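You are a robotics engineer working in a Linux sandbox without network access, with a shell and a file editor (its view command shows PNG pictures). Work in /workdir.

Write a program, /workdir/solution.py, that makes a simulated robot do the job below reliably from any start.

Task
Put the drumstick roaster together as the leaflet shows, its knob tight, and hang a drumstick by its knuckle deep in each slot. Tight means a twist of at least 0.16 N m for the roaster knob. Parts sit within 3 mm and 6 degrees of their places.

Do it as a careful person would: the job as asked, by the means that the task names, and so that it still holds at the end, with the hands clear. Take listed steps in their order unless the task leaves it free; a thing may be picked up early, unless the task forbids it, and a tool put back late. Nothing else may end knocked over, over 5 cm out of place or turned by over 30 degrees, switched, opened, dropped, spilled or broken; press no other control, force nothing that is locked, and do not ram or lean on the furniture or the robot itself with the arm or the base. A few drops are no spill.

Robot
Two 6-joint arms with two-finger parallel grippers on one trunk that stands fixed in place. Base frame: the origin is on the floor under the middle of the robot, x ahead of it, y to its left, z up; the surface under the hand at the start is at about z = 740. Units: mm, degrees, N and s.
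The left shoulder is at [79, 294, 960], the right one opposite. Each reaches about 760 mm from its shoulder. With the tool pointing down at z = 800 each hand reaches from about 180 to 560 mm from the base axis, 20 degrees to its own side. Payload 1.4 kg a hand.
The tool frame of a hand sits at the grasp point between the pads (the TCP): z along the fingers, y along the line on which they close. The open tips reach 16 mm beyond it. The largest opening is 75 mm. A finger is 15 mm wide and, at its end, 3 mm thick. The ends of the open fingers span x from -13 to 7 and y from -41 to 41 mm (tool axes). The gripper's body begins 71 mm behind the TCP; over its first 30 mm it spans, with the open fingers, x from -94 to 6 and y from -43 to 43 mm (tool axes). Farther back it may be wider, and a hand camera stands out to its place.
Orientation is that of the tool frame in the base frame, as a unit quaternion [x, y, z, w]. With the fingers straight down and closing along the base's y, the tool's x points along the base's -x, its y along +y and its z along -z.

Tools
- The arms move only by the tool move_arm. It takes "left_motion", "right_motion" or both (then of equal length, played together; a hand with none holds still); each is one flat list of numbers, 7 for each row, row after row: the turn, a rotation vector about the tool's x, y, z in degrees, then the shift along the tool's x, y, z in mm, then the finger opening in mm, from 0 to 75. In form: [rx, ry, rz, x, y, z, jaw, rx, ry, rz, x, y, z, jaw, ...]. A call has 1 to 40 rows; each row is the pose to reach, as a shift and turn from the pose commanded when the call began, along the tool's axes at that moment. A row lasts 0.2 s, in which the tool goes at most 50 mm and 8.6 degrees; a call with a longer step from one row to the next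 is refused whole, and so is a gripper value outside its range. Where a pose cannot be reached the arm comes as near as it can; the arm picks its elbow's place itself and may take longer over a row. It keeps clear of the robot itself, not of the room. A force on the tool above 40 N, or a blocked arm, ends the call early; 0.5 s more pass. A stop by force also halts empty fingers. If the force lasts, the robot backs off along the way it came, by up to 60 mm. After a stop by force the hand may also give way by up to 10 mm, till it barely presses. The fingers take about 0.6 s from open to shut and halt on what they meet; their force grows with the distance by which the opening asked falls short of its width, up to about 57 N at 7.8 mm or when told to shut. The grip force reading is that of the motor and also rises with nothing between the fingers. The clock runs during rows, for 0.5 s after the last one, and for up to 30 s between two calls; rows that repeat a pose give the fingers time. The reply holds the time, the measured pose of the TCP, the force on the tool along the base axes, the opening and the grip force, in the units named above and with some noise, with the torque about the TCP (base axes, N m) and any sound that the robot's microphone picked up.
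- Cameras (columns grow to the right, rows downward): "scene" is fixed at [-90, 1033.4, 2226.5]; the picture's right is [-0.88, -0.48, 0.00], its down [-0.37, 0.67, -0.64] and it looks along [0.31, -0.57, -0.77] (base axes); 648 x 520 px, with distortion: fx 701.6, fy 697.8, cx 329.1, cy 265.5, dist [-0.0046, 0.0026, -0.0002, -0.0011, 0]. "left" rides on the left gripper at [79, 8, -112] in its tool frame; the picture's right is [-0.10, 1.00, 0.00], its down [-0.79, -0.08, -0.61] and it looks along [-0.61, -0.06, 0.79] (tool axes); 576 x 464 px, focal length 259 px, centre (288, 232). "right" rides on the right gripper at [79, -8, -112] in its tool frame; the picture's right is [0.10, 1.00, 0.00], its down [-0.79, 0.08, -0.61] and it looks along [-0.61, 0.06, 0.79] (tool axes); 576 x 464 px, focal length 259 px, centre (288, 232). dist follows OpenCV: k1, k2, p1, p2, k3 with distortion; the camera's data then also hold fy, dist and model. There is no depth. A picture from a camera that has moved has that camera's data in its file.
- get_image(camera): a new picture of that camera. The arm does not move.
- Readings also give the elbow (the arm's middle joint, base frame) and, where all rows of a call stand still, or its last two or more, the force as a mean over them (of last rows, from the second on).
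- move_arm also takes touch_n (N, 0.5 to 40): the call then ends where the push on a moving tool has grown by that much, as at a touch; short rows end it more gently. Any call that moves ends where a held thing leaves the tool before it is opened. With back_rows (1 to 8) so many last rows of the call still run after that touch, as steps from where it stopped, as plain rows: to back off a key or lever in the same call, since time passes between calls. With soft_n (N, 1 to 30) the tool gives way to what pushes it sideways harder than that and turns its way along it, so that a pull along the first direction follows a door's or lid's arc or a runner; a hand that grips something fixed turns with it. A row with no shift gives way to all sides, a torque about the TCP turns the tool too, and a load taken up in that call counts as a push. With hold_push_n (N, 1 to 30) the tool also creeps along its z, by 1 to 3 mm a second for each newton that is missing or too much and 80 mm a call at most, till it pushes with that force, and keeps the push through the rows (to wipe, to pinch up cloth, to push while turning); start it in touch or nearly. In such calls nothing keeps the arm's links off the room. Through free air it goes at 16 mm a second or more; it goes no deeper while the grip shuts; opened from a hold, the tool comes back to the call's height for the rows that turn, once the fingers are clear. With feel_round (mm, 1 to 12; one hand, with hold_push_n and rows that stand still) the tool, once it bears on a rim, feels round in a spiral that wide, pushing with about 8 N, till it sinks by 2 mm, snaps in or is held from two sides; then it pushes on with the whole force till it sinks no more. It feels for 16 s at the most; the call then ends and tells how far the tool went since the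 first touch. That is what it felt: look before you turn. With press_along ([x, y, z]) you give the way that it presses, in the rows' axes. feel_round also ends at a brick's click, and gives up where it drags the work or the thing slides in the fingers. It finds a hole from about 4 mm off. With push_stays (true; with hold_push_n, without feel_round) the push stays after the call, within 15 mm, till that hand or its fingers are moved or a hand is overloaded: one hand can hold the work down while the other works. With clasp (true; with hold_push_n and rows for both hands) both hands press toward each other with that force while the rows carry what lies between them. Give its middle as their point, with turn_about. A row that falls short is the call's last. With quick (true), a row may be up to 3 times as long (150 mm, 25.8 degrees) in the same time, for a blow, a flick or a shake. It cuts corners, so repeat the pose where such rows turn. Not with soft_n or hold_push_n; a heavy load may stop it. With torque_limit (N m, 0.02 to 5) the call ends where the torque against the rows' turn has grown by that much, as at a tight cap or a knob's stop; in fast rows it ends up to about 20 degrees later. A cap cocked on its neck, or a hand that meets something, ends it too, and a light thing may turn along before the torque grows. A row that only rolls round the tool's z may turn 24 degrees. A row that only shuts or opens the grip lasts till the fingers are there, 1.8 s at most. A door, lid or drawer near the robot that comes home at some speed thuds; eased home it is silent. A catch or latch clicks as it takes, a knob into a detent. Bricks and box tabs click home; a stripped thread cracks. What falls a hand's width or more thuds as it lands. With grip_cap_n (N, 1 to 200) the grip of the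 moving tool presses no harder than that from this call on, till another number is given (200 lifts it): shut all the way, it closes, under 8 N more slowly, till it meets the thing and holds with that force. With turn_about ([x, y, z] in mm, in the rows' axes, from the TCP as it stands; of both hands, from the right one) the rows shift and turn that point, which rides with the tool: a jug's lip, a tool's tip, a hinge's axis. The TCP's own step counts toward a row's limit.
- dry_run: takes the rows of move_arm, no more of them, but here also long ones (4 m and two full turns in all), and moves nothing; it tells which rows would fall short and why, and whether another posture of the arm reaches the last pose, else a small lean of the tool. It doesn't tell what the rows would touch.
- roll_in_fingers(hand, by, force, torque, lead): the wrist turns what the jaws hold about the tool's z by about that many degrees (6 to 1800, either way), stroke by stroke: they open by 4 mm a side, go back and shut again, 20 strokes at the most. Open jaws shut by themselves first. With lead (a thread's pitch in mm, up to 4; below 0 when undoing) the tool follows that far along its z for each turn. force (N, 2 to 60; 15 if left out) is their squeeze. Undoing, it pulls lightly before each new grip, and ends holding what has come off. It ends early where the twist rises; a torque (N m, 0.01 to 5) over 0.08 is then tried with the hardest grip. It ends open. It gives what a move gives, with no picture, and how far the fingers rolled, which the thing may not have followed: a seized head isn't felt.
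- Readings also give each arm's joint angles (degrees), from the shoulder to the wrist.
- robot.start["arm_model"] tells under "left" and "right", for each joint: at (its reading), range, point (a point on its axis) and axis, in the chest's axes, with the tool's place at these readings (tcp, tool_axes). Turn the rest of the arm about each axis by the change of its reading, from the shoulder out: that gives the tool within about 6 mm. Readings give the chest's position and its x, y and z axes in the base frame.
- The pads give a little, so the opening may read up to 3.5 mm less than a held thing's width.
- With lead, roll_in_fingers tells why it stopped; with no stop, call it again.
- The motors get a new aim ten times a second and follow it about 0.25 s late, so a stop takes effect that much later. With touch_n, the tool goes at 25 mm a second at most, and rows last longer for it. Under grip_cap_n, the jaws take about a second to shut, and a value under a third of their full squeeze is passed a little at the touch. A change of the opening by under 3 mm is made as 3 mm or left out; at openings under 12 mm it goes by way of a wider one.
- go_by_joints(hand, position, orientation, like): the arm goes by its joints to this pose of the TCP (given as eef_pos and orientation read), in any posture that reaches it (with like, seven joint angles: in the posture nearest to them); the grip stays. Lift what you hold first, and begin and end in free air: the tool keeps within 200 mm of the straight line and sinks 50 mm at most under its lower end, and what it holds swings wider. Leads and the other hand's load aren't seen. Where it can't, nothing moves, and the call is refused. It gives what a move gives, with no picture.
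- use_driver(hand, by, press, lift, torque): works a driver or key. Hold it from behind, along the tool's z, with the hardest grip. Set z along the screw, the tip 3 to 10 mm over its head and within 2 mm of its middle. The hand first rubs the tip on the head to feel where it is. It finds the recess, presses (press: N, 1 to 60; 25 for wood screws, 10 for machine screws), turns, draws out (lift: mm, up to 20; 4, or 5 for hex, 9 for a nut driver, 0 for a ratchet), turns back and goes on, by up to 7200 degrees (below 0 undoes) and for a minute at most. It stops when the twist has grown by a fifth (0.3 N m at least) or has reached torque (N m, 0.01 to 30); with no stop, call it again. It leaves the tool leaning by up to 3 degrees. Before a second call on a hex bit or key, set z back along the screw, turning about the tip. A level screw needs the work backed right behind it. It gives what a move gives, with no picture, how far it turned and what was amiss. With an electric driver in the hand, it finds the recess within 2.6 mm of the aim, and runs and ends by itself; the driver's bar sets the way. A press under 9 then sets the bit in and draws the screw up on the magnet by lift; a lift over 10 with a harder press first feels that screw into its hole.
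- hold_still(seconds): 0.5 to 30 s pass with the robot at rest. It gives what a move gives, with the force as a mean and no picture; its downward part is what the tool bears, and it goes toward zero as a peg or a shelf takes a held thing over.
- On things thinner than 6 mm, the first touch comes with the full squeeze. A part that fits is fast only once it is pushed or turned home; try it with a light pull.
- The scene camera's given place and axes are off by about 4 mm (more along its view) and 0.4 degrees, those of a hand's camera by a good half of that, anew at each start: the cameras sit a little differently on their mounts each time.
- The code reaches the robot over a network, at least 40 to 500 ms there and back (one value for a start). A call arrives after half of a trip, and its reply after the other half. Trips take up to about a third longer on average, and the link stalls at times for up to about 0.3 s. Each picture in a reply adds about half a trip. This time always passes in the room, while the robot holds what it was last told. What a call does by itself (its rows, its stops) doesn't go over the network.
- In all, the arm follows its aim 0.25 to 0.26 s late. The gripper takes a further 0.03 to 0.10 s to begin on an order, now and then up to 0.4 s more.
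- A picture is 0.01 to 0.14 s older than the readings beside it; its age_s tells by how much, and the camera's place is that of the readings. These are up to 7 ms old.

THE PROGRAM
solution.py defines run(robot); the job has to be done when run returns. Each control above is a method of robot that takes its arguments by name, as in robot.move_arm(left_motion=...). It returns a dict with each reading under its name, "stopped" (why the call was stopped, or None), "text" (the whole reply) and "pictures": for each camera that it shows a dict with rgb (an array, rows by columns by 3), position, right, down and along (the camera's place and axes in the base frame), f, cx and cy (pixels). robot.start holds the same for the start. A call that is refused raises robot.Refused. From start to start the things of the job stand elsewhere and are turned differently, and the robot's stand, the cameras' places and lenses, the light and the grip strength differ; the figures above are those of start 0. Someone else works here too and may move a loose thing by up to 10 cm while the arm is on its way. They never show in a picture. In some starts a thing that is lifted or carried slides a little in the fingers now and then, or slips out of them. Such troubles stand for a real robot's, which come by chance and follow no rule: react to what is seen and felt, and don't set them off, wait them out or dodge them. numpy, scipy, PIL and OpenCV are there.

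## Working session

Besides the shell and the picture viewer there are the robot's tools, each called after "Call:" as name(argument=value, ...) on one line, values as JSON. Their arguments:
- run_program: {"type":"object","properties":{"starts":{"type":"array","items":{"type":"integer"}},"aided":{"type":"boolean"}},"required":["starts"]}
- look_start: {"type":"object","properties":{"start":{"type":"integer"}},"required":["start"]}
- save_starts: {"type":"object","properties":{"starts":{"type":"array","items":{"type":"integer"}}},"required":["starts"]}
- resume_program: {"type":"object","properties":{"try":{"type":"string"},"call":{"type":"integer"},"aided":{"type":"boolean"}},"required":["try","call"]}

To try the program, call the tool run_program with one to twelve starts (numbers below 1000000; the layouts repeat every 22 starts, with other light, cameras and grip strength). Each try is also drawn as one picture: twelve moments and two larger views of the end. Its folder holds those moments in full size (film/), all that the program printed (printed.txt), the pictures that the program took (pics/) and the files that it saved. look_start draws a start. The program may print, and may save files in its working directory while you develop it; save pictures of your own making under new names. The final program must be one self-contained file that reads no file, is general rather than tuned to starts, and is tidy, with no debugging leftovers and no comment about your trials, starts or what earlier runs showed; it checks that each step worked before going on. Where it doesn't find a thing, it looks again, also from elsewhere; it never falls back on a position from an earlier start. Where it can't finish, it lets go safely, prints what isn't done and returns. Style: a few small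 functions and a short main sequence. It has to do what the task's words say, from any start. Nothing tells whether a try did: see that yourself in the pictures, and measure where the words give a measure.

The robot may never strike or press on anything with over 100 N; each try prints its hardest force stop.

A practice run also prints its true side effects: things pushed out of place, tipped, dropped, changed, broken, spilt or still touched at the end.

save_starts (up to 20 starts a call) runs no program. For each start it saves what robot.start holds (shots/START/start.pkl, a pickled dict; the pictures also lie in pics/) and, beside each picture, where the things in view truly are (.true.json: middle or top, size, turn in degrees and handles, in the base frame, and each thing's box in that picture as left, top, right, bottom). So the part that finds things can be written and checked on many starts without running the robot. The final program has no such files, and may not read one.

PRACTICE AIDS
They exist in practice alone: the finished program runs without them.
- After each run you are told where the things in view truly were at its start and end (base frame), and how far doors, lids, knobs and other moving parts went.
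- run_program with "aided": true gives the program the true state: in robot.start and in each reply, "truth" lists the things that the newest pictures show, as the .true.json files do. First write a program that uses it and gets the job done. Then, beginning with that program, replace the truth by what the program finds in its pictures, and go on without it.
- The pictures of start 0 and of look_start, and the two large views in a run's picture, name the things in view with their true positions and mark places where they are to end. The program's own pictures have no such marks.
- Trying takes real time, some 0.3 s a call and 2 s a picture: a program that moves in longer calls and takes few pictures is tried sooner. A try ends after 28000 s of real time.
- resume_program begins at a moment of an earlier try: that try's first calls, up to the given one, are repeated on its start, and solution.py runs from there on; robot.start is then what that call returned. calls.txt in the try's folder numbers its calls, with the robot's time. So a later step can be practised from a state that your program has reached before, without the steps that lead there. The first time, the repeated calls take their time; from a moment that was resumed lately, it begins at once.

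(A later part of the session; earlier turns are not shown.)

```bash
cd /workdir && cat src/a_base.py src/c_parts.py src/g_arm.py src/h_cell.py
```

```text
"""Put the drumstick roaster together and hang a drumstick in each of its slots.

The arms first calibrate themselves on their own pictures. Parts are then found
by fitting their shapes to the edges in the pictures of the hand cameras.
Units: mm, degrees, N. A pose is a 4 x 4 matrix in the base frame.
"""
import contextlib
import functools
import itertools

import cv2
import numpy as np
from scipy.linalg import block_diag
from scipy.ndimage import gaussian_filter1d, maximum_filter
from scipy.sparse import coo_matrix
from scipy.sparse.csgraph import connected_components, dijkstra
from scipy.spatial import ConvexHull
from scipy.spatial.distance import cdist
from scipy.spatial.transform import Rotation

TABLE = 740.0
UP = np.array([0.0, 0.0, 1.0])
RAD = np.pi / 180
CROSS = np.cross(np.eye(3), np.eye(3)[:, None]).reshape(3, 9)
norm = np.linalg.norm


class Trouble(Exception):
    """A step did not work."""


# ---------------------------------------------------------------- geometry

def turn(vector):
    """The matrices of rotation vectors."""
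    cross = cross_matrix(np.asarray(vector, float) * RAD)
    angle = norm(vector, axis=-1)[..., None, None] / 180
    return np.eye(3) + np.sinc(angle) * cross + 0.5 * np.sinc(angle / 2) ** 2 * cross @ cross


def spin(angle):
    return turn(np.multiply.outer(angle, UP))


def turn_vector(matrix):
    return Rotation.from_matrix(matrix[..., :3, :3]).as_rotvec() / RAD


def pose(place=(0, 0, 0), axes=np.eye(3)):
    matrix = np.zeros(np.broadcast_shapes(np.shape(place)[:-1], np.shape(axes)[:-2]) + (4, 4))
    matrix[..., :3, :3], matrix[..., :3, 3], matrix[..., 3, 3] = axes, place, 1
    return matrix


def inverse(matrix):
    return np.linalg.inv(matrix)


def apply(matrix, points):
    shift = matrix[..., None, :3, 3] if matrix.ndim > 2 else matrix[:3, 3]
    return np.asarray(points, float) @ matrix[..., :3, :3].swapaxes(-1, -2) + shift


def moved(matrix, shift=(0, 0, 0), rotation=(0, 0, 0)):
    """The pose shifted, and turned about its own origin, along the base axes."""
    return pose(matrix[..., :3, 3] + shift, turn(rotation) @ matrix[..., :3, :3])


def difference(first, second):
    """The shift and turn that `moved` needs to bring the first pose to the second."""
    return np.r_[second[:3, 3] - first[:3, 3], turn_vector(second[:3, :3] @ first[:3, :3].T)]


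def between(first, second, shares):
    """The poses at these shares of the straight way from one pose to another."""
    steps = np.multiply.outer(shares, difference(first, second))
    return moved(first, steps[..., :3], steps[..., 3:])


def unit(vectors):
    return vectors / np.maximum(norm(vectors, axis=-1, keepdims=True), 1e-9)


def heading(vector):
    return np.arctan2(vector[1], vector[0]) / RAD


def level(angle):
    """The level unit vector with this heading."""
    angle = np.asarray(angle) * RAD
    return np.stack([np.cos(angle), np.sin(angle), 0 * angle], -1)


def wrap(angle, period=360):
    return (angle + period / 2) % period - period / 2


def tilt(matrix):
    return np.arccos(np.clip(matrix[2, 2], -1, 1)) / RAD


def aim(pitch, yaw, roll=0):
    """Tool axes: fingers down, raised by `pitch` toward the heading `yaw`, rolled about them."""
    return spin(yaw) @ turn(np.multiply.outer(180 - pitch, (0, 1, 0))) @ spin(roll)


def cross_matrix(vectors):
    return (vectors @ CROSS).reshape(vectors.shape + (3,))


# ---------------------------------------------------------------- the things of the job

SLOTS = 8


def wheel_outline():
    half = [(59.7, 7.5), (81.3, 7.5), (86.2, 11.8), (84.1, 22.5)]
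    slot = [(x, -y) for x, y in half[::-1]] + half + [87 * level(22.5)[:2]]
    return np.vstack([np.array(slot) @ turn(UP * 45 * k)[:2, :2].T for k in range(8)])


PAN = Shape("roaster pan", 130, 36,
            Turned([(-9, 0), (98, 0), (105, 20), (100, 20), (93, 4), (-9, 4)]),
            Prism(square(24, 42, 116), 14, 19), Prism(square(24, 42, -116), 14, 19), Frame(27.2, 19.2, 4, 35))
POST = Shape("roaster post", 17, 181, Prism(square(14.85), 0, 164.2),
             Turned([(-9, 28.2), (17, 28.2), (17, 32), (-9, 32)]),
             Turned([(-9, 160), (3.4, 160), (3.4, 181), (-9, 181)]), mass=0.27)
CUP = Shape("smoke cup", 28, 32, Turned(
    [(11.5, 0), (28, 0), (28, 32), (24.9, 32), (24.9, 19), (14.9, 19), (14.9, 23.5), (11.5, 23.5)]), mass=0.12)
LID = Shape("smoke cup lid", 29, 21, Turned(
    [(11.5, 0), (24.6, 0), (24.6, 6.5), (29, 6.5), (29, 9), (17, 9), (17, 21), (11.5, 21)]), mass=0.06)
TUBE = Shape("spacer tube", 15.5, 70, Turned([(11.55, 0), (15.45, 0), (15.45, 70), (11.55, 70)]), mass=0.1)
WHEEL = Shape("slotted wheel", 87, 18, Prism(wheel_outline(), 0, 4), Frame(31.7, 16.3, 4, 18), mass=0.45)
KNOB = Shape("roaster knob", 19, 26, Turned(
    [(-9, 0), (12.7, 0), (12.7, 8.2), (18.6, 8.2), (18.7, 20), (14.5, 23.2), (9, 25.3), (4, 26), (-9, 26)]), mass=0.02)
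DRUMSTICK = Shape("drumstick", 22.5, 122, Turned(
    [(-9, 0), (4, 0.3), (12, 3), (17.2, 9), (21, 18), (22.3, 28), (22.3, 38), (19.3, 52), (14, 66), (8.9, 78), (6.7, 86),
     (6, 100), (6.9, 102.2), (9.8, 105), (11.6, 108.4), (11.9, 112), (10.8, 115.8), (8.5, 118.8), (5, 121), (-9, 122)]), mass=0.1)
HOLDER = Shape("post holder", 64, 38, Prism(square(90), 0, 8), Frame(42.7, 19.5, 8, 38))
REST = Shape("wheel rest", 57, 12, Turned([(-9, 0), (55, 0), (55, 11), (-9, 11)]))
TRAY = Shape("tray", 209, 12, Frame(300, 290, 0, 12, 290 / 300))
LEAFLET = Shape("leaflet", 225, 260, Hull(
    [(x, y, z) for y in (-200, 200) for x, z in ((-98, 0), (58, 260), (100, 0))], [(0, 1), (3, 4), (0, 3), (1, 4)]))
TRUNK = Body(Shape("trunk", 600, 900, block((-200, -500, 0), (150, 500, 170)), block((-200, -130, 0), (120, 130, 900))),
             pose(TABLE * UP))

# Cuts through a finger from its tip back: z, its thickness, and the x of its edge away from the camera.
FINGER = np.array([(14.1, 2.2, -6.8), (-0.4, 5.3, -17.9), (-15.9, 8.6, -28.5), (-34, 16.9, -39.2), (-51.4, 23.7, -52), (-66, 24, -85)])


def finger_corners(side, opening, cuts=FINGER):
    """For each cut: the finger's corners on its pad, then those on its back."""
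    return np.array([[(x, side * (opening / 2 + y), z) for y in (0, thick) for x in (6.45, far)] for z, thick, far in cuts])


def gripper(opening):
    fingers = [finger_corners(side, opening) for side in (1, -1)]
    return Shape("gripper", 130, 16, *[Hull(f[:3].reshape(-1, 3), [(2, 10), (1, 5), (5, 9)]) for f in fingers],
                 *[Hull(f[2:5].reshape(-1, 3), [(2, 6), (6, 10), (1, 5)]) for f in fingers],
                 *[Hull(f[4:].reshape(-1, 3)) for f in fingers],
                 block((-94, -50, -101), (9, 50, -60)), block((-80, -45, -200), (0, 45, -101)), bottom=-200)


def hand_balls(opening):
    """Rows of centre and radius that outline the hand with its camera, in the tool's frame."""
    heights = np.r_[15.5, 10:-70:-9]
    cuts = np.c_[heights, *[np.interp(-heights, -FINGER[:, 0], FINGER[:, k]) for k in (1, 2)]]
    corners = np.array([finger_corners(side, opening, cuts) for side in (1, -1)]).reshape(-1, 2, 3)
    fingers = np.linspace(corners[:, 0], corners[:, 1], 4).reshape(-1, 3)
    rail = np.array(list(itertools.product(np.linspace(-86, -2, 6), np.linspace(-40, 40, 5), (-75, -93), [8])))
    rest = [(-44, 0, -125, 36), (-44, 0, -165, 36), (85, 0, -120, 23), (15, 0, -135, 14), (35, 0, -130, 14), (55, 0, -125, 14)]
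    return np.vstack([np.c_[fingers, np.zeros(len(fingers))], rail, rest])


COARSE_HAND = np.array([(-5, 0, -12, 52), (-42, 0, -75, 75), (-44, 0, -150, 45), (75, 0, -120, 35), (20, 0, -130, 20)])


# ---------------------------------------------------------------- an arm

OPEN = 75
FRICTION = np.array([0.2, 0.8, 0.6, 0.42, 0.32, 0.27])   # by how much a joint must be overcommanded to start it
DROOP = np.array([0, -0.08, -0.22, 0.08, 0.08, 0])
SOFTNESS = np.array([0.7, 0.7, 0.7, 5, 5, 5])            # how far it yields to each N m


class Arm:
    """Moves an arm to true poses, making up for its errors and for the friction in its joints."""

    def __init__(self, robot, side):
        self.robot, self.side, self.chain = robot, side, Chain(robot.start, side)
        self.outward = np.sign(self.chain.base[1])
        self.command, self.opening = read_pose(robot.start, side), OPEN
        self.droop, self.drag = DROOP, np.zeros(6)
        self.held, self.hold, self.load = None, None, 0
        self.note(robot.start)

    @property
    def angles(self):
        return self.read + self.chain.bend(self.read, self.load) - np.eye(6)[0] * SWING_PLAY * self.drag

    @property
    def tool(self):
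        return self.chain.forward(self.angles)[0]

    @property
    def hand(self):
        return Body(gripper(self.width), self.tool)

    def note(self, reply):
        self.read = self.chain.from_read(read_pose(reply, self.side))
        self.width, self.force = reply[self.side + "_grip_width"], np.array(reply[self.side + "_wrist_force"])
        self.torque = np.array(reply[self.side + "_torque"])
        if self.held:
            self.held.pose = self.tool @ self.hold

    def send(self, commands, **options):
        """Play commanded poses, one to a row, or to more rows where the step is too long."""
        pairs = list(zip([self.command, *commands], commands))
        counts = [int(max(norm(difference(*pair).reshape(2, 3), axis=1) / (49, 8.4))) + 1 for pair in pairs]
        commands = np.vstack([between(*pair, np.arange(1, count + 1) / count) for pair, count in zip(pairs, counts)])
        for first in range(0, len(commands), 40):
            steps = inverse(self.command) @ commands[first:first + 40]
            rows = np.c_[turn_vector(steps), steps[:, :3, 3], np.full(len(steps), self.opening)]
            reply = self.robot.move_arm(**{self.side + "_motion": rows.round(4).ravel().tolist()}, **options)
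            self.note(reply)
            if reply["stopped"] or "out of reach" in reply["text"]:
                log('STOP', reply["stopped"], [l for l in reply["text"].split("\n") if "out of reach" in l])
                self.anchor(bool(reply["stopped"]))
                raise Trouble(f"the {self.side} arm was stopped: {reply['stopped'] or 'out of reach'}")
            self.command = commands[first:first + 40][-1]

    def anchor(self, done):
        """Make the pose that the arm has the commanded one, after a call that ended somewhere on its way."""
        self.command = self.chain.as_read(self.read)
        if not done:
            with contextlib.suppress(self.robot.Refused):
                self.note(self.robot.go_by_joints(hand=self.side, position=self.command[:3, 3].tolist(),
                                                  orientation=Rotation.from_matrix(self.command[:3, :3]).as_quat().tolist()))

    def command_for(self, angles):
        """The joint angles to command, friction aside, for these true ones."""
        carried = self.chain.error_terms(angles, self.load)[1] - self.chain.error_terms(angles, 0)[1] if self.load else 0
        return angles - self.chain.bend(angles - self.chain.errors[:6], self.load) + self.droop - SOFTNESS * carried

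    def play(self, path, **options):
        """Go through true joint angles, one set to a row."""
        commands, last = [], self.angles
        for angles in path:
            self.drag = np.where(abs(angles - last) > 0.015, np.sign(angles - last), self.drag)
            last = np.where(abs(angles - last) > 0.015, angles, last)
            commands.append(self.command_for(angles) + (0.6 * FRICTION + np.eye(6)[0] * SWING_PLAY) * self.drag)
        self.send(self.chain.as_read(np.clip(commands + commands[-1:], *LIMITS.T)), **options)

    def shiver(self, path, sizes, **options):
        """Go through true joint angles with a shiver of these sizes, which frees the joints of their friction."""
        shiver = np.outer(sizes * (-1.0) ** np.arange(len(sizes)), FRICTION * (1, 1, -1, 1, 1, 1))
        commands = np.array([self.command_for(angles) for angles in path]) + shiver
        self.drag = np.zeros(6)
        self.send(self.chain.as_read(np.clip(commands, *LIMITS.T)), **options)

    def follow(self, corners, pace=30, **options):
        """Go by way of these joint angles, at `pace` mm a row, easing in and out."""
        corners = np.vstack([self.angles, corners])
        fine = np.vstack([np.linspace(a, b, 12, endpoint=False) for a, b in zip(corners, corners[1:])] + [corners[-1]])
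        tools = self.chain.forward(fine)[0]
        turns = norm(turn_vector(inverse(tools[:-1]) @ tools[1:]), axis=1)
        way = np.r_[0, np.cumsum(np.maximum(norm(np.diff(tools[:, :3, 3], axis=0), axis=1) / pace, turns / min(6, pace / 2)) + 1e-6)]
        count = int(way[-1] + min(way[-1], 2)) + 1
        steps = np.minimum(np.minimum(np.arange(count, 0, -1), np.arange(1, count + 1)), 3)
        marks = np.cumsum(steps) / steps.sum() * way[-1]
        self.play(np.array([np.interp(marks, way, column) for column in fine.T]).T, **options)

    def solve(self, tools):
        angles = self.chain.solve(tools)
        if np.min(joint_room(angles - self.chain.errors[:6])) < 0.5:
            raise Trouble(f"a pose is beyond the {self.side} arm's reach")
        return angles

    def slide(self, *tools, pace=12, **options):
        """Go through these poses of the tool in straight lines."""
        stops = [self.tool, *tools]
        self.follow(self.solve(np.vstack([between(a, b, np.arange(1, 7) / 6) for a, b in zip(stops, stops[1:])])), pace, **options)

    def settle(self, tool, size=4, within=(1, 2), tries=3):
        """Go to a pose nearby, till the tool is within so much of it sideways and in height."""
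        angles, sizes = self.solve(tool), np.r_[np.geomspace(size, 1, int(2.3 * size)), 0]
        if norm(difference(self.tool, tool)) > 7:
            self.slide(tool)
        for _ in range(tries):
            self.shiver([angles] * len(sizes), sizes)
            gap = difference(self.tool, tool)
            if norm(gap[:2]) < within[0] and abs(gap[2]) < within[1]:
                break
            self.droop = self.droop + 0.75 * (angles - self.angles)

    def grip(self, opening, force=200):
        self.opening = opening
        self.send(self.command[None], grip_cap_n=force)

    def look(self):
        picture = self.robot.get_image(camera=self.side)["pictures"][self.side]
        self.read = self.chain.from_read(picture_pose(picture) @ inverse(self.chain.mount))
        if self.held:
            self.held.pose = self.tool @ self.hold
        return View(picture, self.chain, self.read, self.drag[0], self.width, self.load)

    def balls(self, angles, opening=None, coarse=False):
        """Centres and radii of balls that outline the arm, for each set of joint angles."""
        tools, joints, axes = self.chain.forward(angles)
        hand = COARSE_HAND if coarse else hand_balls(self.width if opening is None else opening)
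        links = np.concatenate([np.linspace(joints[:, k], joints[:, k + 1], 6, axis=1) for k in (1, 2, 3)]
                               + [joints[:, 4:5] + 45 * axes[:, 4:5]], 1)[:, 3:]
        return np.concatenate([apply(tools, hand[:, :3]), links], 1), np.r_[hand[:, 3], np.full(links.shape[1], 42)]


# ---------------------------------------------------------------- the work place

def gaps_to(bodies, centres, radii, most=40, table=True):
    """The least gap between the balls and the bodies or the table, for each set of centres."""
    gaps = np.minimum(centres[..., 2] - TABLE * table - radii, most)
    radii = np.broadcast_to(radii, gaps.shape)
    for body in bodies:
        near = ((centres - body.middle) ** 2).sum(-1) < (body.shape.reach + most + radii) ** 2
        if near.any():
            gaps[near] = np.minimum(gaps[near], body.distance(centres[near]) - radii[near])
    return gaps.min(-1)


def shortened(way, clear):
    """The corners of a way after its first, without those that can be cut."""
    if len(way) < 2:
        return way[:0]
    skip = next(k for k in range(len(way) - 1, 0, -1) if k == 1 or clear(way[0], way[k]))
    return np.vstack([way[skip], shortened(way[skip:], clear)])


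class Cell:
    """The two arms and what is known of the things around them."""

    def __init__(self, robot):
        self.arms = self.left, self.right = Arm(robot, "left"), Arm(robot, "right")
        self.things, self.built, self.tight = [], [], False
        self.scan, self.surveys = None, 0

    def other(self, arm):
        return self.left if arm is self.right else self.right

    def all(self, shape):
        return [thing for thing in self.things if thing.shape is shape]

    def missing(self, shape):
        return max((SLOTS if shape is DRUMSTICK else 1) - len(self.all(shape)), 0)

    def the(self, shape):
        if not self.all(shape):
            raise Trouble(f"the {shape.name} is nowhere to be seen")
        return self.all(shape)[0]

    def scenery(self, *but):
        return [thing for thing in self.things if thing not in but]

    def room(self, arm, angles, opening=None, but=()):
        """How far the arm stays from the things, for each set of joint angles."""
        return gaps_to(self.scenery(*but) + [TRUNK], *arm.balls(angles, opening))

    def apart(self, arm, angles, others=()):
        """How far the arm stays from the other one, as that stands and at these joint angles of its own."""
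        other = self.other(arm)
        (centres, radii), (balls, widths) = arm.balls(angles, coarse=True), other.balls(np.array([other.angles, *others]), coarse=True)
        return np.min([(norm(centres[:, :, None] - b, axis=-1) - radii[:, None] - widths).min((1, 2)) for b in balls], axis=0) - 15

    def clearance(self, arm, angles):
        """How far the arm, with what it carries, stays from the things and the other arm."""
        gaps, other = [self.room(arm, angles, but=[arm.held]), self.apart(arm, angles)], self.other(arm)
        if arm.held:
            skin = apply(arm.chain.forward(angles)[0] @ arm.hold, arm.held.shape.skin)
            gaps.append(gaps_to(self.scenery(arm.held) + [TRUNK, other.hand], skin, 0))
        return np.min(gaps, axis=0)

    def route(self, arm, goal, margin=18):
        """Joint angles to go by, so as to reach the goal clear of everything."""
        ends = np.array([arm.angles, goal])
        end_tools, end_gaps = arm.chain.forward(ends)[0], self.clearance(arm, ends)

        def clear(first, second):
            angles = np.linspace(first, second, int(abs(second - first).max() / 1.5) + 2)
            gone = norm(arm.chain.forward(angles)[0][:, None, :3, 3] - end_tools[:, :3, 3], axis=-1)
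            return np.all(self.clearance(arm, angles) >= np.minimum(margin, (end_gaps - 1 + 0.15 * gone).min(1)))

        if clear(*ends):
            return ends[1:]
        for count, stray in ((300, 0), (800, 4), (1600, 10)):
            shares = DICE.choice([0, 1, 0.25, 0.5, 0.75], count, p=[0.3, 0.3, 0.1, 0.2, 0.1])[:, None]
            tools = arm.chain.forward(ends[0] + shares * (ends[1] - ends[0]))[0]
            shifts = (DICE.normal(size=(count, 3)) * (60, 60, 50) + (-25, 0, 70)) * DICE.uniform(0.3, 1.8 + stray / 10, (count, 1))
            nodes = arm.chain.solve(moved(tools, shifts)) + stray * DICE.normal(size=(count, 6)) * DICE.uniform(size=(count, 1))
            nodes = nodes[joint_room(nodes - arm.chain.errors[:6]) > 3]
            nodes = np.vstack([ends, nodes[self.clearance(arm, nodes) > margin + 3]])
            costs, checked = (((nodes[:, None] - nodes) * (1.5, 1.5, 1.5, 0.7, 0.5, 0.4)) ** 2).sum(-1) + 50, set()
            for _ in range(count // 8):
                before, order = dijkstra(costs, indices=0, return_predecessors=True)[1], [1]
                while before[order[0]] >= 0:
                    order.insert(0, before[order[0]])
                if order[0] != 0:
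                    break
                for a, b in zip(order, order[1:]):
                    if (a, b) not in checked and not clear(nodes[a], nodes[b]):
                        costs[a, b] = costs[b, a] = 0
                        break
                    checked.add((a, b))
                else:
                    return shortened(nodes[order], clear)
        raise Trouble(f"there is no clear way for the {arm.side} arm")

    def go(self, arm, tool, pace=30):
        """Bring the tool to a pose; the other arm makes way if need be."""
        goal, other = arm.solve(tool), self.other(arm)
        if not other.held and self.apart(arm, np.linspace(arm.angles, goal, 10)[1:]).min() < 15:
            other.follow(self.route(other, other.solve(parked(other))))
        arm.follow(self.route(arm, goal), pace)


def station(arm, swing, radius, height, pitch, yaw=0, roll=0):
    """A pose of the tool about the arm's shoulder; angles count outward."""
    swing, yaw, roll = arm.outward * np.array([swing, yaw, roll])
    return pose(arm.chain.base * (1, 1, 0) + radius * level(swing) + (TABLE + height) * UP, aim(pitch, swing + yaw, roll))


def parked(arm):
    return station(arm, 40, 300, 260, 20)
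```

```bash
cd /workdir && cat src/f_fit.py src/j_grip.py; cat dev/yaw.py dev/ed.py dev/res.py dev/lg.sh
```

```text
# ---------------------------------------------------------------- fitting shapes to pictures

VIEW_SPREAD = np.repeat([0.5, 0.1], 3)
HUES = np.array([(0.75, 0, -0.75), (0.85, 0, -0.6), (0.9, -0.9, 0), (0.65, 0.2, -0.15)])   # how meat, and last bone, stand out
DICE = np.random.default_rng(1)


class Trace:
    """The edges that a view should show of a body, and the contrast found across each."""
    STEP = 0.5

    def __init__(self, view, body, scenery, reach):
        points, directions = body.edges(view.eye, max(1.5, 3 * norm(view.eye - body.middle) / view.focal))
        keep = view.inside(view.project(points))
        if body.shape.name != "fingers":
            keep[keep] = in_sight(points[keep], view.eye, [body, view.hand] + [b for b in scenery if b is not body])
        self.view, self.points = view, points[keep]
        self.pixels, slopes = view.project(self.points), view.slopes(self.points)
        along = unit((slopes @ directions[keep, :, None])[..., 0])
        self.normals = along[:, ::-1] * (1, -1)
        across = self.normals[:, None] @ slopes
        self.by_body = twist_slopes(across, self.points - body.place)[:, 0]
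        self.by_view = -twist_slopes(across, self.points - view.eye)[:, 0]
        self.offsets = np.arange(-reach, reach + 0.1, self.STEP)
        wider = np.arange(-reach - 0.5, reach + 0.6, self.STEP)[:, None]
        strip = self.pixels[:, None] + wider * self.normals[:, None]
        colours = sum(lookup(view.logs, strip + shift * along[:, None]) for shift in (-1.3, 0, 1.3)) / 3
        change = colours[:, 2:] - colours[:, :-2]
        if body.shape is DRUMSTICK:
            inward = np.subtract(*(body.distance(self.points + k * unit(across[:, 0])) for k in (-1.5, 1.5)))
            rises = change @ HUES.T * np.sign(inward)[:, None, None]
            rises[(self.points - body.place) @ body.pose[:3, 2] < 86, :, -1] = 0
            self.contrast, fineness = rises.max(2, initial=0), view.focal / norm(view.eye - body.middle)
            self.leeway, self.weight = max(1.1, 0.8 * fineness), min(0.2 / fineness ** 2, 1)
        else:
            off_table = maximum_filter(view.tints(colours[:, 1:-1])[0], (1, 9)) if len(colours) else 0
            self.contrast = np.hypot(change.mean(2), 0.7 * change.std(2)) * np.clip(off_table / 0.1 - 0.4, 0.1, 1)
            self.leeway, self.weight = 0.7, 1
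        self.strength = self.contrast ** 2 / (self.contrast ** 2 + 0.035 ** 2)

    def nearest(self, expected, width):
        """The offset and the strength of the best edge near each expected offset."""
        inner, rows = self.contrast[:, 1:-1], np.arange(len(self.contrast))
        peaks = (inner >= self.contrast[:, :-2]) & (inner > self.contrast[:, 2:])
        worth = peaks * np.sqrt(inner) * np.exp(-0.5 * ((self.offsets[1:-1] - expected[:, None]) / width) ** 2)
        best = worth.argmax(1) + 1
        before, top, after = (self.contrast[rows, best + k] for k in (-1, 0, 1))
        fine = np.clip((after - before) / np.maximum(4 * top - 2 * (before + after), 1e-6), -0.5, 0.5)
        return self.offsets[best] + fine * self.STEP, self.strength[rows, best] * peaks.any(1)

    def support(self):
        """For each point, how well an edge in the picture bears it out."""
        offset, strength = self.nearest(np.zeros(len(self.points)), 1)
        return strength * np.exp(-0.5 * (offset / self.leeway) ** 2)


def search(body, views, scenery, spread):
    """Move the body, within the spread (a 6 x 6 root), to where its edges meet the most contrast."""
    nearest = min(norm(v.eye - body.middle) / v.focal for v in views)
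    wander = norm(spread[:3], 2) + norm(spread[3:], 2) * RAD * body.shape.reach
    traces = [Trace(v, body, scenery, int(np.clip(2.5 * wander / nearest, 4, 40))) for v in views]
    slopes = np.vstack([t.by_body for t in traces]) @ spread / Trace.STEP
    if len(slopes) < 10:
        return
    some = DICE.permutation(len(slopes))[:400]
    strength, slopes = np.vstack([np.sqrt(t.strength * np.minimum(t.contrast / 0.15, 1)) for t in traces])[some], slopes[some]
    width, size = strength.shape[1], max(np.median(norm(slopes, axis=1)), 1)
    tries = np.vstack([np.zeros(6), DICE.normal(size=(3000, 6)) * 1.2])
    for blur in np.geomspace(max(size / 4, 1.5), 1, 5):
        table = gaussian_filter1d(strength, blur) - 0.7 * gaussian_filter1d(strength, 4 * blur + 4)
        table[:, [0, -1]] = 0
        index = np.clip(np.float32(tries) @ np.float32(slopes.T) + width / 2, 0, width - 1).astype(np.int32)
        scores = table.ravel()[index + np.arange(len(slopes)) * width].mean(1) - 0.002 * (tries ** 2).sum(1)
        best = tries[np.argsort(-scores)[:30]]
        shape = np.linalg.cholesky(np.linalg.inv(slopes.T @ slopes / len(slopes) / blur ** 2 + 4 * np.eye(6)))
        tries = np.vstack([best, np.repeat(best, 40, 0) + 0.6 * DICE.normal(size=(1200, 6)) @ shape.T])
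    change = spread @ best[0]
    body.pose = moved(body.pose, change[:3], change[3:])


def refine(bodies, views, scenery, priors):
    """Fit the bodies, and a small own error of each view, to the edges nearest to them."""
    origins, count = [v.pose for v in views], len(bodies)
    things, means = [*bodies, *views], [mean for mean, _ in priors] + origins
    trust = block_diag(*[np.linalg.inv(root @ root.T) for _, root in priors], *[np.diag(v.spread ** -2.0) for v in views])
    for widths in ((2, 1.6, 1.3), (1.2, 1, 0.9, 0.8)):
        traces, slopes = [], []
        for (i, body), (j, view) in itertools.product(enumerate(bodies), enumerate(views, count)):
            traces.append(Trace(view, body, scenery + bodies, 5))
            slopes.append(np.zeros((len(traces[-1].points), 6 * len(things))))
            slopes[-1][:, 6 * i:6 * i + 6], slopes[-1][:, 6 * j:6 * j + 6] = traces[-1].by_body, traces[-1].by_view
        state = np.concatenate([difference(mean, thing.pose) for mean, thing in zip(means, things)])
        change, stacked = np.zeros(len(state)), np.vstack(slopes)
        worth = np.concatenate([np.full(len(t.points), t.weight) for t in traces])
        for width in widths:
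            offsets, strengths = np.hstack([t.nearest(s @ change, width) for t, s in zip(traces, slopes)])
            weights = worth * strengths / (1 + ((offsets - stacked @ change) / (0.5 * width)) ** 2) ** 2
            stiffness = stacked.T * weights @ stacked + trust
            change = np.linalg.solve(stiffness, stacked.T * weights @ offsets - trust @ state)
        for thing, step in zip(things, change.reshape(-1, 6)):
            thing.pose = moved(thing.pose, step[:3], step[3:])
    for body in bodies:
        support = np.concatenate([Trace(v, body, scenery + bodies, 3).support() for v in views])
        body.support = support.sum() / (len(support) + 10)
    for view, origin in zip(views, origins):
        view.fitted, view.pose = view.pose, origin


def calibrate_mount(views):
    """Work out where a camera sits on its hand, from the fingers in its pictures."""
    chain, shifts = views[0].chain, []
    for view in views:
        hand, root = view.hand, np.diag([1.9, 1.9, 1.9, 0.1, 0.1, 0.1])
        fingers = Body(Shape("fingers", 60, 16, *hand.shape.solids[:4], bottom=-50), hand.pose)
        search(fingers, [view], [], root)
        refine([fingers], [view], [], [(hand.pose, root)])
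        seen = inverse(fingers.pose) @ view.fitted
        shifts.append((inverse(chain.mount) @ seen)[:3, 3])
    chain.errors[18:21] = chain.expected[18:21] = np.median(shifts, axis=0)
    chain.spreads[18:21] = 0.4


# ---------------------------------------------------------------- choosing grips

# For each part: in how many ways round it may be gripped, its width there, and the heights at which to grip it.
GRIPS = {PAN: (1, 5, ()), POST: (4, 14.7, (65, 85, 105, 125, 145)), CUP: (24, 56, (16, 21)), LID: (24, 34, (18.5, 20.5)),
         TUBE: (24, 31, (35, 52)), WHEEL: (4, 31.7, (14, 16.5)), KNOB: (24, 37.2, (14,)),
         DRUMSTICK: (72, 44, (35,))}
PAD = 8      # how far beyond the TCP a part touches the pads
BACK = 60    # how far back the hand comes from
DROPS = (0, 10, 20, 30, 40, 50)    # how far above its place a part may be let go of, if the hand gets no lower


def ajar(shape):
    """The opening with which the fingers pass round a part."""
    return min(GRIPS[shape][1] + {LID: 16, PAN: 16, POST: 19, DRUMSTICK: 12}.get(shape, 22), OPEN)


@functools.cache
def grips(shape):
    """Poses of the tool in the part's frame, by kind of grip and by the way round."""
    ways, _, heights = GRIPS[shape]
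    pitches = np.arange(-172.5, 181, 7.5)
    if shape is DRUMSTICK:
        pitches = pitches[abs(abs(pitches) - 97.5) < 16]
    axes = aim(pitches[:, None], np.arange(ways) * 360 / ways)
    pads = PAD + 3.5 * (shape is POST) * (abs(pitches) > 50)[:, None, None]
    tools = np.vstack([pose(UP * height - pads * axes[..., 2], axes) for height in heights])
    return tools[[fits_round(shape, tool) for tool in tools[:, 0]]]


def fits_round(shape, grip):
    balls = hand_balls(GRIPS[shape][1] + 4)
    gaps = shape.distance(apply(grip, balls[:, :3])) - balls[:, 3]
    return gaps.min() > 1.2 and gaps[balls[:, 3] > 0].min() > 4


def grip_costs(cell, arm, body, tools, rise):
    """What speaks against each pose of the tool, for a hand that leaves it both backward and upward."""
    stops = arm.chain.solve(np.stack([tools, tools @ pose(-BACK * UP), moved(tools, rise * UP)]))
    joints, costs = joint_room(stops - arm.chain.errors[:6]).min(0), np.full(tools.shape[:-2], np.inf)
    good = (joints > 3) & (tools[..., 2, 2] < 0.1)
    if good.any():
        gaps = cell.room(arm, stops[:2, good].reshape(-1, 6), ajar(body.shape), [body]).reshape(2, -1).min(0)
        stretch = np.exp((-stops[..., good, 2].min(0) - 60) / 8)
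        lean = 1 + tools[good][:, 2, 2] + 0.5 * (stops[0, good, 5] / 90) ** 2
        costs[good] = np.where(gaps > 3, 8 / joints[good] + 8 / np.maximum(gaps, 3) + stretch + lean, np.inf)
    return costs


def best_grips(cell, body, where, rise=30, drops=(0,), skews=(0,), rolls=(0,)):
    """For each arm and kind of grip on the body at this pose: the least cost, and the tool's pose for it.

    The tool may also be higher by one of the drops, askew by one of the skews, and farther round by one of the rolls."""
    shape, pads, variants = body.shape, grips(body.shape) @ pose(PAD * UP), list(itertools.product(drops, skews, rolls))
    tools = [moved(where @ pose(axes=spin(roll)) @ pads, drop * UP, skew * UP) for drop, skew, roll in variants]
    tools, (drop, skew, roll) = np.concatenate(tools, 1) @ pose(-PAD * UP), np.repeat(variants, GRIPS[shape][0], axis=0).T
    costs = np.array([grip_costs(cell, arm, body, tools, (rise - drop)[:, None]) for arm in cell.arms])
    costs += drop / 40 + abs(skew) / 5 + abs(roll) / 30
    lever = norm((pads[:, 0, :3, 3] - shape.middle) @ where[:2, :3].T, axis=1)
    return costs.min(2) + shape.mass * lever / 8, tools[np.arange(len(tools)), costs.argmin(2)]


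def best_way(cell, arm, goals, rise, drops=(0,)):
    """The pose, as good as a goal or right above one, to which the arm can best bring what it holds."""
    ways = GRIPS[arm.held.shape][0]
    poses = (goals[..., None, :, :] @ pose(axes=spin(np.arange(ways) * 360 / ways))).reshape(-1, 4, 4)
    poses, drop = np.array([moved(poses, drop * UP) for drop in drops]), np.array(drops)[:, None]
    costs = grip_costs(cell, arm, arm.held, poses @ inverse(arm.hold), (rise - drop)[..., None]) + drop / 40
    if costs.min() == np.inf:
        raise Trouble(f"the {arm.held.shape.name} can't be brought to its place as it is held")
    return poses.reshape(-1, 4, 4)[costs.argmin()]


def stopovers(cell, body, count=100, tries=2500):
    """Poses in which the body could be put down within easy reach of each arm, so as to be gripped anew."""
    rests = {WHEEL: standing(), DRUMSTICK: RESTS[DRUMSTICK][0], POST: lying(18, 7, 181, 360)}
    rests, top, found = rests.get(body.shape, [poses[0] for poses in RESTS[body.shape]]), cell.scan.top, []
    for arm in cell.arms:
        spots = arm.chain.base * (1, 1, 0) + TABLE * UP + level(DICE.uniform(-65, 65, tries)) * DICE.uniform(270, 530, (tries, 1))
        poses = pose(spots, spin(DICE.uniform(0, 360, tries))) @ DICE.choice(rests, tries)
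        skins = apply(poses, body.shape.skin[::3])
        inside = -top.distance(skins[..., :2].reshape(-1, 2)).reshape(tries, -1).max(1)
        room = np.minimum(gaps_to(cell.scenery(body), skins, 0, 30, table=False), inside - 25)
        found += [poses[k] for k in np.argsort(-room)[:count] if room[k] >= 12]
    if not found:
        raise Trouble(f"there is no room to put the {body.shape.name} down")
    return np.array(found)


def plan(cell, body, there):
    """The arm and the tool's pose for gripping the body, and a stopover if that grip won't do for the goal.

    `there` holds what each arm and kind of grip cost at the goal."""
    leeway = dict(skews=range(-30, 31, 15), rolls=range(-30, 46, 15)) if body.shape is POST and tilt(body.pose) > 45 else {}
    here, tools = best_grips(cell, body, body.pose, **leeway)
    costs, stopover = here + there, None
    if costs.min() > 10:
        poses = stopovers(cell, body)
        stops = np.array([best_grips(cell, body, where)[0] for where in poses])
        onward = (stops + there).min((1, 2))
        onward = np.minimum(onward, (stops + (stops + onward[:, None, None]).min(0)).min((1, 2)) + 3)
        ways = here + stops + onward[:, None, None] + 3
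        if ways.min() < costs.min():
            best = ways.min((1, 2)).argmin()
            costs, stopover = ways[best], poses[best]
    if costs.min() == np.inf:
        raise Trouble(f"no grip will do for the {body.shape.name}")
    side, kind = np.unravel_index(costs.argmin(), costs.shape)
    log('PLAN', body.shape.name, cell.arms[side].side, costs.min(), 'tool z', tools[side, kind, :3, 2], 'at', body.middle, None if stopover is None else stopover[:3, 2:].T)
    return cell.arms[side], tools[side, kind], stopover


from env import *
for d in sorted(glob.glob(f'/workdir/runs/{sys.argv[1]}*')):
    f=open(d+'/rec.pkl','rb'); n=-1; last={}; out=[]; prev=None
    marks={int(l.split()[-1]):l.split('CHECKPOINT ')[1].split(' call')[0].split()[-1][:5] for l in open(d+'/log.txt') if 'CHECKPOINT' in l}
    while True:
        try: name,k,r=pickle.load(f)
        except EOFError: break
        n+=1
        for t in r.get('truth') or []: last[t['name']]=(t,n)
        if n in marks and marks[n] in('post','tube','wheel','knob','drawn','tight','hung'):
            p=last['roaster pan'][0]['yaw']; o=[f"{wrap(last[k][0]['yaw']-p,90):.0f}"+('' if last[k][1]>n-4 else '?') for k in('roaster post','slotted wheel')]
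            out.append(marks[n]+' '+(o[0] if marks[n] in('post','tube') else o[1] if marks[n]=='hung' else '/'.join(o)))
    print(d[-10:],', '.join(out).replace('hung ',''))
def sub(p,a,b):
    p='/workdir/src/'+p; s=open(p).read(); assert s.count(a)==1,(p,a,s.count(a)); open(p,'w').write(s.replace(a,b))
def cut(p,a,b,new):
    p='/workdir/src/'+p; s=open(p).read(); i=s.index(a); j=s.index(b,i) if b else len(s); open(p,'w').write(s[:i]+new+s[j:])
"""Judge runs from their logs' last truth (aided) - usage: res.py RUN"""
import sys,glob,pickle,numpy as np
for d in sorted(glob.glob(f'/workdir/runs/{sys.argv[1]}*')):
    print(d.split('/')[-1],open(d+'/printed.txt').read().replace('Starting over: ','').replace('\n',' | ')[:600])
#!/bin/bash
# lg.sh run pattern width
cat /workdir/runs/$1*/log.txt | grep -E "${2:-.}" | sed 's/np.float64//g; s/  */ /g; s/\[ /[/g; s/ \]/]/g' | cut -c1-${3:-200}
```

```bash
cd /workdir && cat src/i_find.py; ls runs | tail; df -h /workdir | tail -1
```

```text
# ---------------------------------------------------------------- finding things

def template(shape, sector):
    """Some points and directions of the edges that show from a sector round the shape."""
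    if sector not in shape.templates:
        body, eye = Body(shape, np.eye(4)), shape.middle + aim(*np.multiply(sector, 15))[:, 2] * (350 + shape.reach)
        points, directions = body.edges(eye, max(3, shape.reach / 15))
        seen = np.flatnonzero(in_sight(points, eye, [body]))
        seen = seen[np.linspace(0, len(seen) - 1, min(len(seen), 64)).astype(int)]
        shape.templates[sector] = points[seen], directions[seen]
    return shape.templates[sector]


def match_template(shape, rest, spots, view):
    """For the shape, resting so, at each spot: the summed edge strength and the share of it in view."""
    middles = spots + apply(rest, shape.middle)
    toward = unit(view.eye - middles) @ rest[:3, :3]
    sectors = np.c_[np.arccos(-toward[:, 2]) / RAD, heading(toward.T)] / 15
    sectors[:, 1] *= np.isin(sectors[:, 0].round(), (0, 12), invert=True)
    sectors, sums = sectors.round().astype(int) @ (100, 1) + 50, np.zeros((len(spots), 2))
    live = view.inside(view.project(middles), -shape.reach / 3) & (norm(view.eye - middles, axis=1) < 620 + shape.reach)
    for sector in np.unique(sectors[live]):
        rows = np.flatnonzero(live & (sectors == sector))
        points, directions = template(shape, (sector // 100, sector % 100 - 50))
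        points, directions = apply(rest, points), directions @ rest[:3, :3].T
        along = unit((view.slopes(points + spots[rows].mean(0)) @ directions[..., None])[..., 0])
        doubled = np.c_[along[:, 1] ** 2 - along[:, 0] ** 2, -2 * along[:, 0] * along[:, 1]]
        local = np.float32((spots[rows] - view.eye) @ view.pose[:3, :3])[:, None] + np.float32(points @ view.pose[:3, :3])
        found = lookup(view.field, local[..., :2] * (view.focal / np.maximum(local[..., 2:], 1)) + np.float32(view.centre))
        sums[rows] = np.c_[found[..., :2].reshape(len(rows), -1) @ np.float32(doubled).ravel(), found[..., 2].sum(1)] / len(points)
    return sums * (400 / np.maximum(norm(view.eye - middles, axis=1), 300))[:, None] ** 2


def best_views(views, body, count=5):
    shown = [v for v in views if lookup(v.field, v.project(apply(body.pose, body.shape.skin)))[:, 2].mean() > 0.5]
    return sorted(shown, key=lambda v: norm(v.eye - body.middle))[:count]


def best_of(bodies):
    return max(bodies, key=lambda body: body.support)


def own_spread(body, aside, up, lean, twist):
    """The spread of a pose that may be off sideways and in height, and turned across and about the body's axis."""
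    about_middle = np.block([[np.eye(3), cross_matrix(body.middle - body.place) * RAD], [np.zeros((3, 3)), np.eye(3)]])
    return about_middle @ block_diag(np.diag([aside, aside, up]), body.pose[:3, :3] * (lean, lean, twist))


def fit(body, views, scenery, spread, scales=(1,)):
    """Fit a body to the pictures, near the pose that it has.

    `spread` tells how far that may be off; it is widened by the scales till the body is borne out well."""
    spread, best = own_spread(body, *spread), Body(body.shape, body.pose)
    for scale in scales if views else ():
        guess = Body(body.shape, body.pose)
        search(guess, views, scenery, scale * spread)
        search(guess, views, scenery, scale * spread / 3)
        refine([guess], views, scenery, [(body.pose, scale * spread)])
        guess.support -= 0.015 * (scale - 1)
        best = best_of([best, guess])
        if best.support > 0.55:
            break
    body.pose, body.support = best.pose, best.support
    return body


def evidence(body, views, scenery):
    """The length of the body's edges that the pictures bear out, less that of those that they don't."""
    traces = [Trace(view, body, scenery, 3) for view in views]
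    return sum(((t.support() - 0.38) / np.exp(-cdist(t.pixels, t.pixels) ** 2 / 8).sum(1)).sum() for t in traces)


def right_way_round(body, views, scenery):
    """Turn the body end over end if the pictures speak clearly for that."""
    waist = body.shape.skin[norm(body.shape.skin[:, :2], axis=1) > 0.95 * body.shape.radius, 2].mean()
    turned = fit(Body(body.shape, body.pose @ pose(2 * waist * UP, turn((180, 0, 0)))), views, scenery, (2, 2, 2, 1), (1, 2.5))
    kept = evidence(body, views, scenery)
    if evidence(turned, views, scenery) > kept + 0.1 * abs(kept) + 3:
        body.pose, body.support = turned.pose, turned.support


def check(body, least=0.42):
    if body.support < least:
        raise Trouble(f"the {body.shape.name} isn't where it should be")


def locate(cell, body, views, spread, beside=(), least=0.42, others=()):
    """Fit a body near the pose that it has, else farther off or near one of the other poses, and check that it is there."""
    scenery = cell.scenery(body) + list(beside)
    found = fit(Body(body.shape, body.pose), views, scenery, spread, (1, 2.5, 5))
    for where in others:
        if found.support < 0.55:
            guess = fit(Body(body.shape, where), views, scenery, spread, (1.3,))
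            guess.support -= 0.04
            found = best_of([found, guess])
    log('locate', body.shape.name, found.support, difference(body.pose, found.pose)); snap('locate', views, [found], cell, but=[body]); tell(found)
    check(found, least)
    body.pose, body.support = found.pose, found.support


def standing(period=1, step=1, height=0):
    return pose(UP * height, spin(np.arange(0, period, step)))


def lying(foot, top, length, step, period=360):
    """Poses of a thing on its side, with its axis this high at its foot and its top."""
    axes = aim(90 + np.arcsin((top - foot) / length) / RAD, np.arange(0, period, step), 180)
    return pose(UP * foot - axes[:, :, 2] * (length / 2, length / 2, 0), axes)


def overturned(shape, period=1, step=1):
    return pose(UP * shape.height, spin(np.arange(0, period, step)) @ turn((180, 0, 0)))


# How each thing usually rests, and how else it may.
RESTS = {PAN: [standing(180, 20)],
         WHEEL: [standing(90, 5, 12), standing(90, 5), overturned(WHEEL, 45, 5)],
         DRUMSTICK: [lying(29, 14, 122, 10), lying(22, 36, 122, 10), lying(55, 14, 122, 10), lying(60, 55, 122, 10)],
         TRAY: [standing(180, 3)],
         LEAFLET: [standing(360, 4)[np.r_[-8:9]]],
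         HOLDER: [standing(90, 8)],
         KNOB: [standing(), overturned(KNOB), lying(18.6, 18.6, 26, 15)],
         TUBE: [standing(), lying(15.5, 15.5, 70, 8, 180)],
         CUP: [standing(), overturned(CUP), lying(28, 28, 32, 12)],
         LID: [standing(), overturned(LID), lying(22, 7.5, 21, 12)],
         POST: [np.vstack([standing(90, 18), standing(90, 18, 8)]), lying(18, 7, 181, 4)]}
# The order in which things are looked for; those of one group may be taken for each other.
GROUPS = [PAN], [WHEEL], [DRUMSTICK], [TRAY], [LEAFLET], [HOLDER], [KNOB, TUBE, CUP, LID, POST]


class Scan:
    """Pictures of the whole table, with maps of where things stand out from it."""
    LOW, SIZE, STEP = np.array([180, -880]), (250, 510), 3

    def __init__(self, views):
        self.views, self.maps = views, {}
        self.cells = np.indices(self.SIZE).reshape(2, -1).T
        self.spots = np.c_[self.LOW + self.STEP * self.cells, np.full(len(self.cells), TABLE)]
        self.bare = cv2.morphologyEx(np.uint8(self.share(0, 3) < 0.4), cv2.MORPH_OPEN, np.ones((7, 7))) > 0
        self.top = Outline(cv2.boxPoints(cv2.minAreaRect(np.float32(self.spots[self.bare.ravel(), :2]))))

    def share(self, height, channel):
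        """For each spot, at this height: the share of the views in which that channel of the field is set."""
        key = 4 * round(height / 4), channel
        if key not in self.maps:
            free, marked = sum(lookup(v.field, v.project(self.spots + UP * key[0]))[:, [2, channel]] for v in self.views).T
            self.maps[key] = np.where(free > 0.5, marked / np.maximum(free, 0.5), np.nan).reshape(self.SIZE)
        return self.maps[key]

    def clear_of(self, bodies):
        """A map of the spots that these bodies don't cover."""
        clear = np.ones(self.SIZE, np.uint8)
        for body in bodies:
            cells = (apply(body.pose, body.shape.skin)[:, :2] - self.LOW) / self.STEP
            hull = cv2.convexHull(np.int32(cells[:, ::-1]))
            cv2.polylines(cv2.fillConvexPoly(clear, hull, 0), [hull], True, 0, 3)
        return clear > 0

    def around(self, point, radius):
        return (norm((self.spots - point)[:, :2], axis=1) < radius).reshape(self.SIZE)

    def at(self, image, points):
        cells = ((points[..., :2] - self.LOW) / self.STEP).round().astype(int)
        return image[tuple(np.clip(cells, 0, np.subtract(self.SIZE, 1)).T)].T

    def candidates(self, shape, rests, area, count):
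        """The poses in the area at which the shape best matches the pictures, each well apart from the others."""
        stride, found = 1 if shape.small and shape is not DRUMSTICK else 2, []
        spots = self.spots[(self.cells % stride == 0).all(1) & area.ravel() & (self.top.distance(self.spots[:, :2]) < 0)]
        shares = {DRUMSTICK: (0.15, 0.35, 0.55), LEAFLET: (0.05,)}.get(shape, (0.15, 0.5, 0.95))
        for rest in rests:
            busy = spots
            for point in apply(rest, np.outer(shares, UP * shape.height)):
                busy = busy[self.at(area & (self.share(point[2], 4 if shape is DRUMSTICK else 3) > 0.55), busy + point)]
            strength, shown = sum(match_template(shape, rest, busy, v) for v in self.views).T
            scores = strength / (shown + 0.2)
            found += [(scores[k], moved(rest, busy[k])) for k in np.argsort(-scores)[:150]]
        poses, middles = [], np.zeros((0, 6))
        for _, where in sorted(found, key=lambda f: -f[0]):
            ends = apply(where, [(0, 0, 0), UP * shape.height]).ravel()
            if len(poses) < count and np.all(norm(middles - ends, axis=1) > 0.3 * shape.reach + 6):
                poses.append(where)
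                middles = np.vstack([middles, ends])
        return poses

    def find(self, shape, rests, area, known, count):
        """Bodies of this shape, fitted to the pictures."""
        rolls = (0, 90) if shape is PAN else (0, 30, 60) if shape is POST and tilt(rests[0]) > 5 else (0,)
        return [self.refit(Body(shape, where @ pose(axes=spin(roll))), known)
                for where in self.candidates(shape, rests, area, count) for roll in rolls]

    def refit(self, body, known):
        """Fit the body to the pictures; it counts against a small one if it floats, or lies within another."""
        shape, views, scenery = body.shape, best_views(self.views, body), [b for b in known if b is not body]
        lean = 3 if tilt(body.pose) % 175 > 5 or shape is DRUMSTICK else 2 if shape is WHEEL else 0.4
        fit(body, views, scenery, (4, 5 if shape is PAN else 2.5, lean, 2 if shape in (TRAY, LEAFLET, WHEEL) else 7), (1, 1.8))
        if shape in (CUP, LID, KNOB, WHEEL) and body.support > 0.38:
            right_way_round(body, views, scenery)
        if shape.small:
            body.support -= 0.01 * max(abs(gaps_to(scenery, apply(body.pose, shape.skin), 0)) - 6, 0)
        return body


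STATIONS = np.array([(48, 300, 250, 8, 0, 0), (42, 380, 260, 32, -35, 0), (22, 250, 270, 0, 0, -30), (12, 370, 250, 30, 30, 10),
                     (-8, 270, 250, 4, 0, 30), (-12, 380, 270, 36, -25, -15), (-38, 300, 250, 6, 0, -15),
                     (-42, 400, 250, 30, 30, 10), (-48, 420, 280, 40, -10, 25)])
UNSEEN = Body(Shape("unseen", 1000, 190, block((230, -900, 0), (900, 900, 185))), pose(TABLE * UP))


def survey(cell):
    """Pictures of the whole table from well above it, each time from somewhat different places."""
    known, views, swing = cell.things, [], (0, 6, -6)[cell.surveys % 3]
    cell.surveys += 1
    for arm in cell.arms:
        cell.go(arm, parked(arm))
    cell.things = known + [UNSEEN]
    try:
        for arm in cell.arms:
            for where in STATIONS[2 if arm is cell.left else 0:]:
                cell.go(arm, station(arm, where[0] + swing, *where[1:]))
                views.append(arm.look())
            cell.go(arm, parked(arm))
    finally:
        cell.things = known
    return views


def guesses(cell, scan, shape, stage):
    """Where a thing may be: at stage 0 as it usually rests, at 1 resting otherwise, at 2 on top of other things."""
    covers = [b for b in cell.things if (b.shape.small if stage == 2 else b.shape is not {DRUMSTICK: TRAY, POST: HOLDER}.get(shape))]
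    area, found = scan.clear_of(covers), []
    if shape is TRAY and cell.all(DRUMSTICK) and stage == 0:
        area = scan.around(np.median([body.middle for body in cell.all(DRUMSTICK)], axis=0), 60)
    for rests in (RESTS[shape][:1], RESTS[shape][1:], RESTS[shape])[stage]:
        for height in (3, 15) if stage == 2 and shape.small else (0,):
            found += scan.find(shape, moved(rests, height * UP), area, cell.things, 2 * cell.missing(shape) + 1 + 2 * shape.small)
    return found


def take_stock(cell, scan, groups, doubtful=()):
    """Look in the scan for those of these things that aren't known; the guesses that are borne out best are taken."""
    for shapes in groups:
        found = [body for body in doubtful if body.shape in shapes]
        for stage, least in enumerate((0.56, 0.5, 0.42) if shapes[0].radius < 100 else (0.45, 0.45, 0.42)):
            found += [body for shape in shapes if cell.missing(shape) for body in guesses(cell, scan, shape, stage)]
            for body in sorted(found, key=lambda body: -body.support):
                if cell.missing(body.shape) and body.support > least and not any(coincide(body, other) for other in cell.things):
                    cell.things.append(body)


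def coincide(body, other):
    return body.shape.small and other.shape.small and norm(body.middle - other.middle) < max(body.shape.radius, other.shape.radius)


def level_frame(cell, views):
    """Shift and tilt the arms' frame so that the things found stand on the table's top."""
    feet = np.array([b.place for b in cell.things if b.shape in (PAN, HOLDER, TRAY, CUP, LID, TUBE, KNOB) and tilt(b.pose) < 5])
    if not len(feet):
        raise Trouble("nothing is to be seen on the table")
    middle = feet.mean(0)
    terms, heights, weights = np.c_[feet[:, :2] - middle[:2], np.ones(len(feet))], feet[:, 2] - TABLE, np.ones(len(feet))
    for _ in range(5):
        plane = np.linalg.solve(terms.T * weights @ terms + np.diag([100 ** 2, 100 ** 2, 0]), terms.T * weights @ heights)
        weights = 1 / (1 + (heights - terms @ plane) ** 2)
    change = pose(middle - UP * plane[2], turn(np.array([-plane[1], plane[0], 0]) / RAD)) @ pose(-middle)
    for body in cell.things:
        body.pose = change @ body.pose
    for arm in cell.arms:
        arm.chain.frame = change @ arm.chain.frame
    for view in views:
        view.from_readings()


def get_bearings(cell):
    """Calibrate the arms and find the things on the table."""
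    views = survey(cell)
    for arm in cell.arms:
        calibrate_mount([view for view in views if view.chain is arm.chain])
    calibrate(views)
    for groups in (GROUPS[:1], GROUPS[:-1], GROUPS):
        take_stock(cell, Scan(views), groups)
        level_frame(cell, views)
    cell.scan, cell.built = Scan(views), cell.all(PAN)
    cell.things += [Body(REST, pose((*wheel.place[:2], TABLE))) for wheel in cell.all(WHEEL) if wheel.place[2] > TABLE + 5]
    log('FOUND', *[f"{b.shape.name[-4:]} {b.support:.2f}" for b in cell.things])


032_start13
032_start22
032_start45
032_start9
033_start24
033_start27
033_start28
033_start29
033_start45
033_start9
/dev/vda        252G   25G   57G  30% /
```

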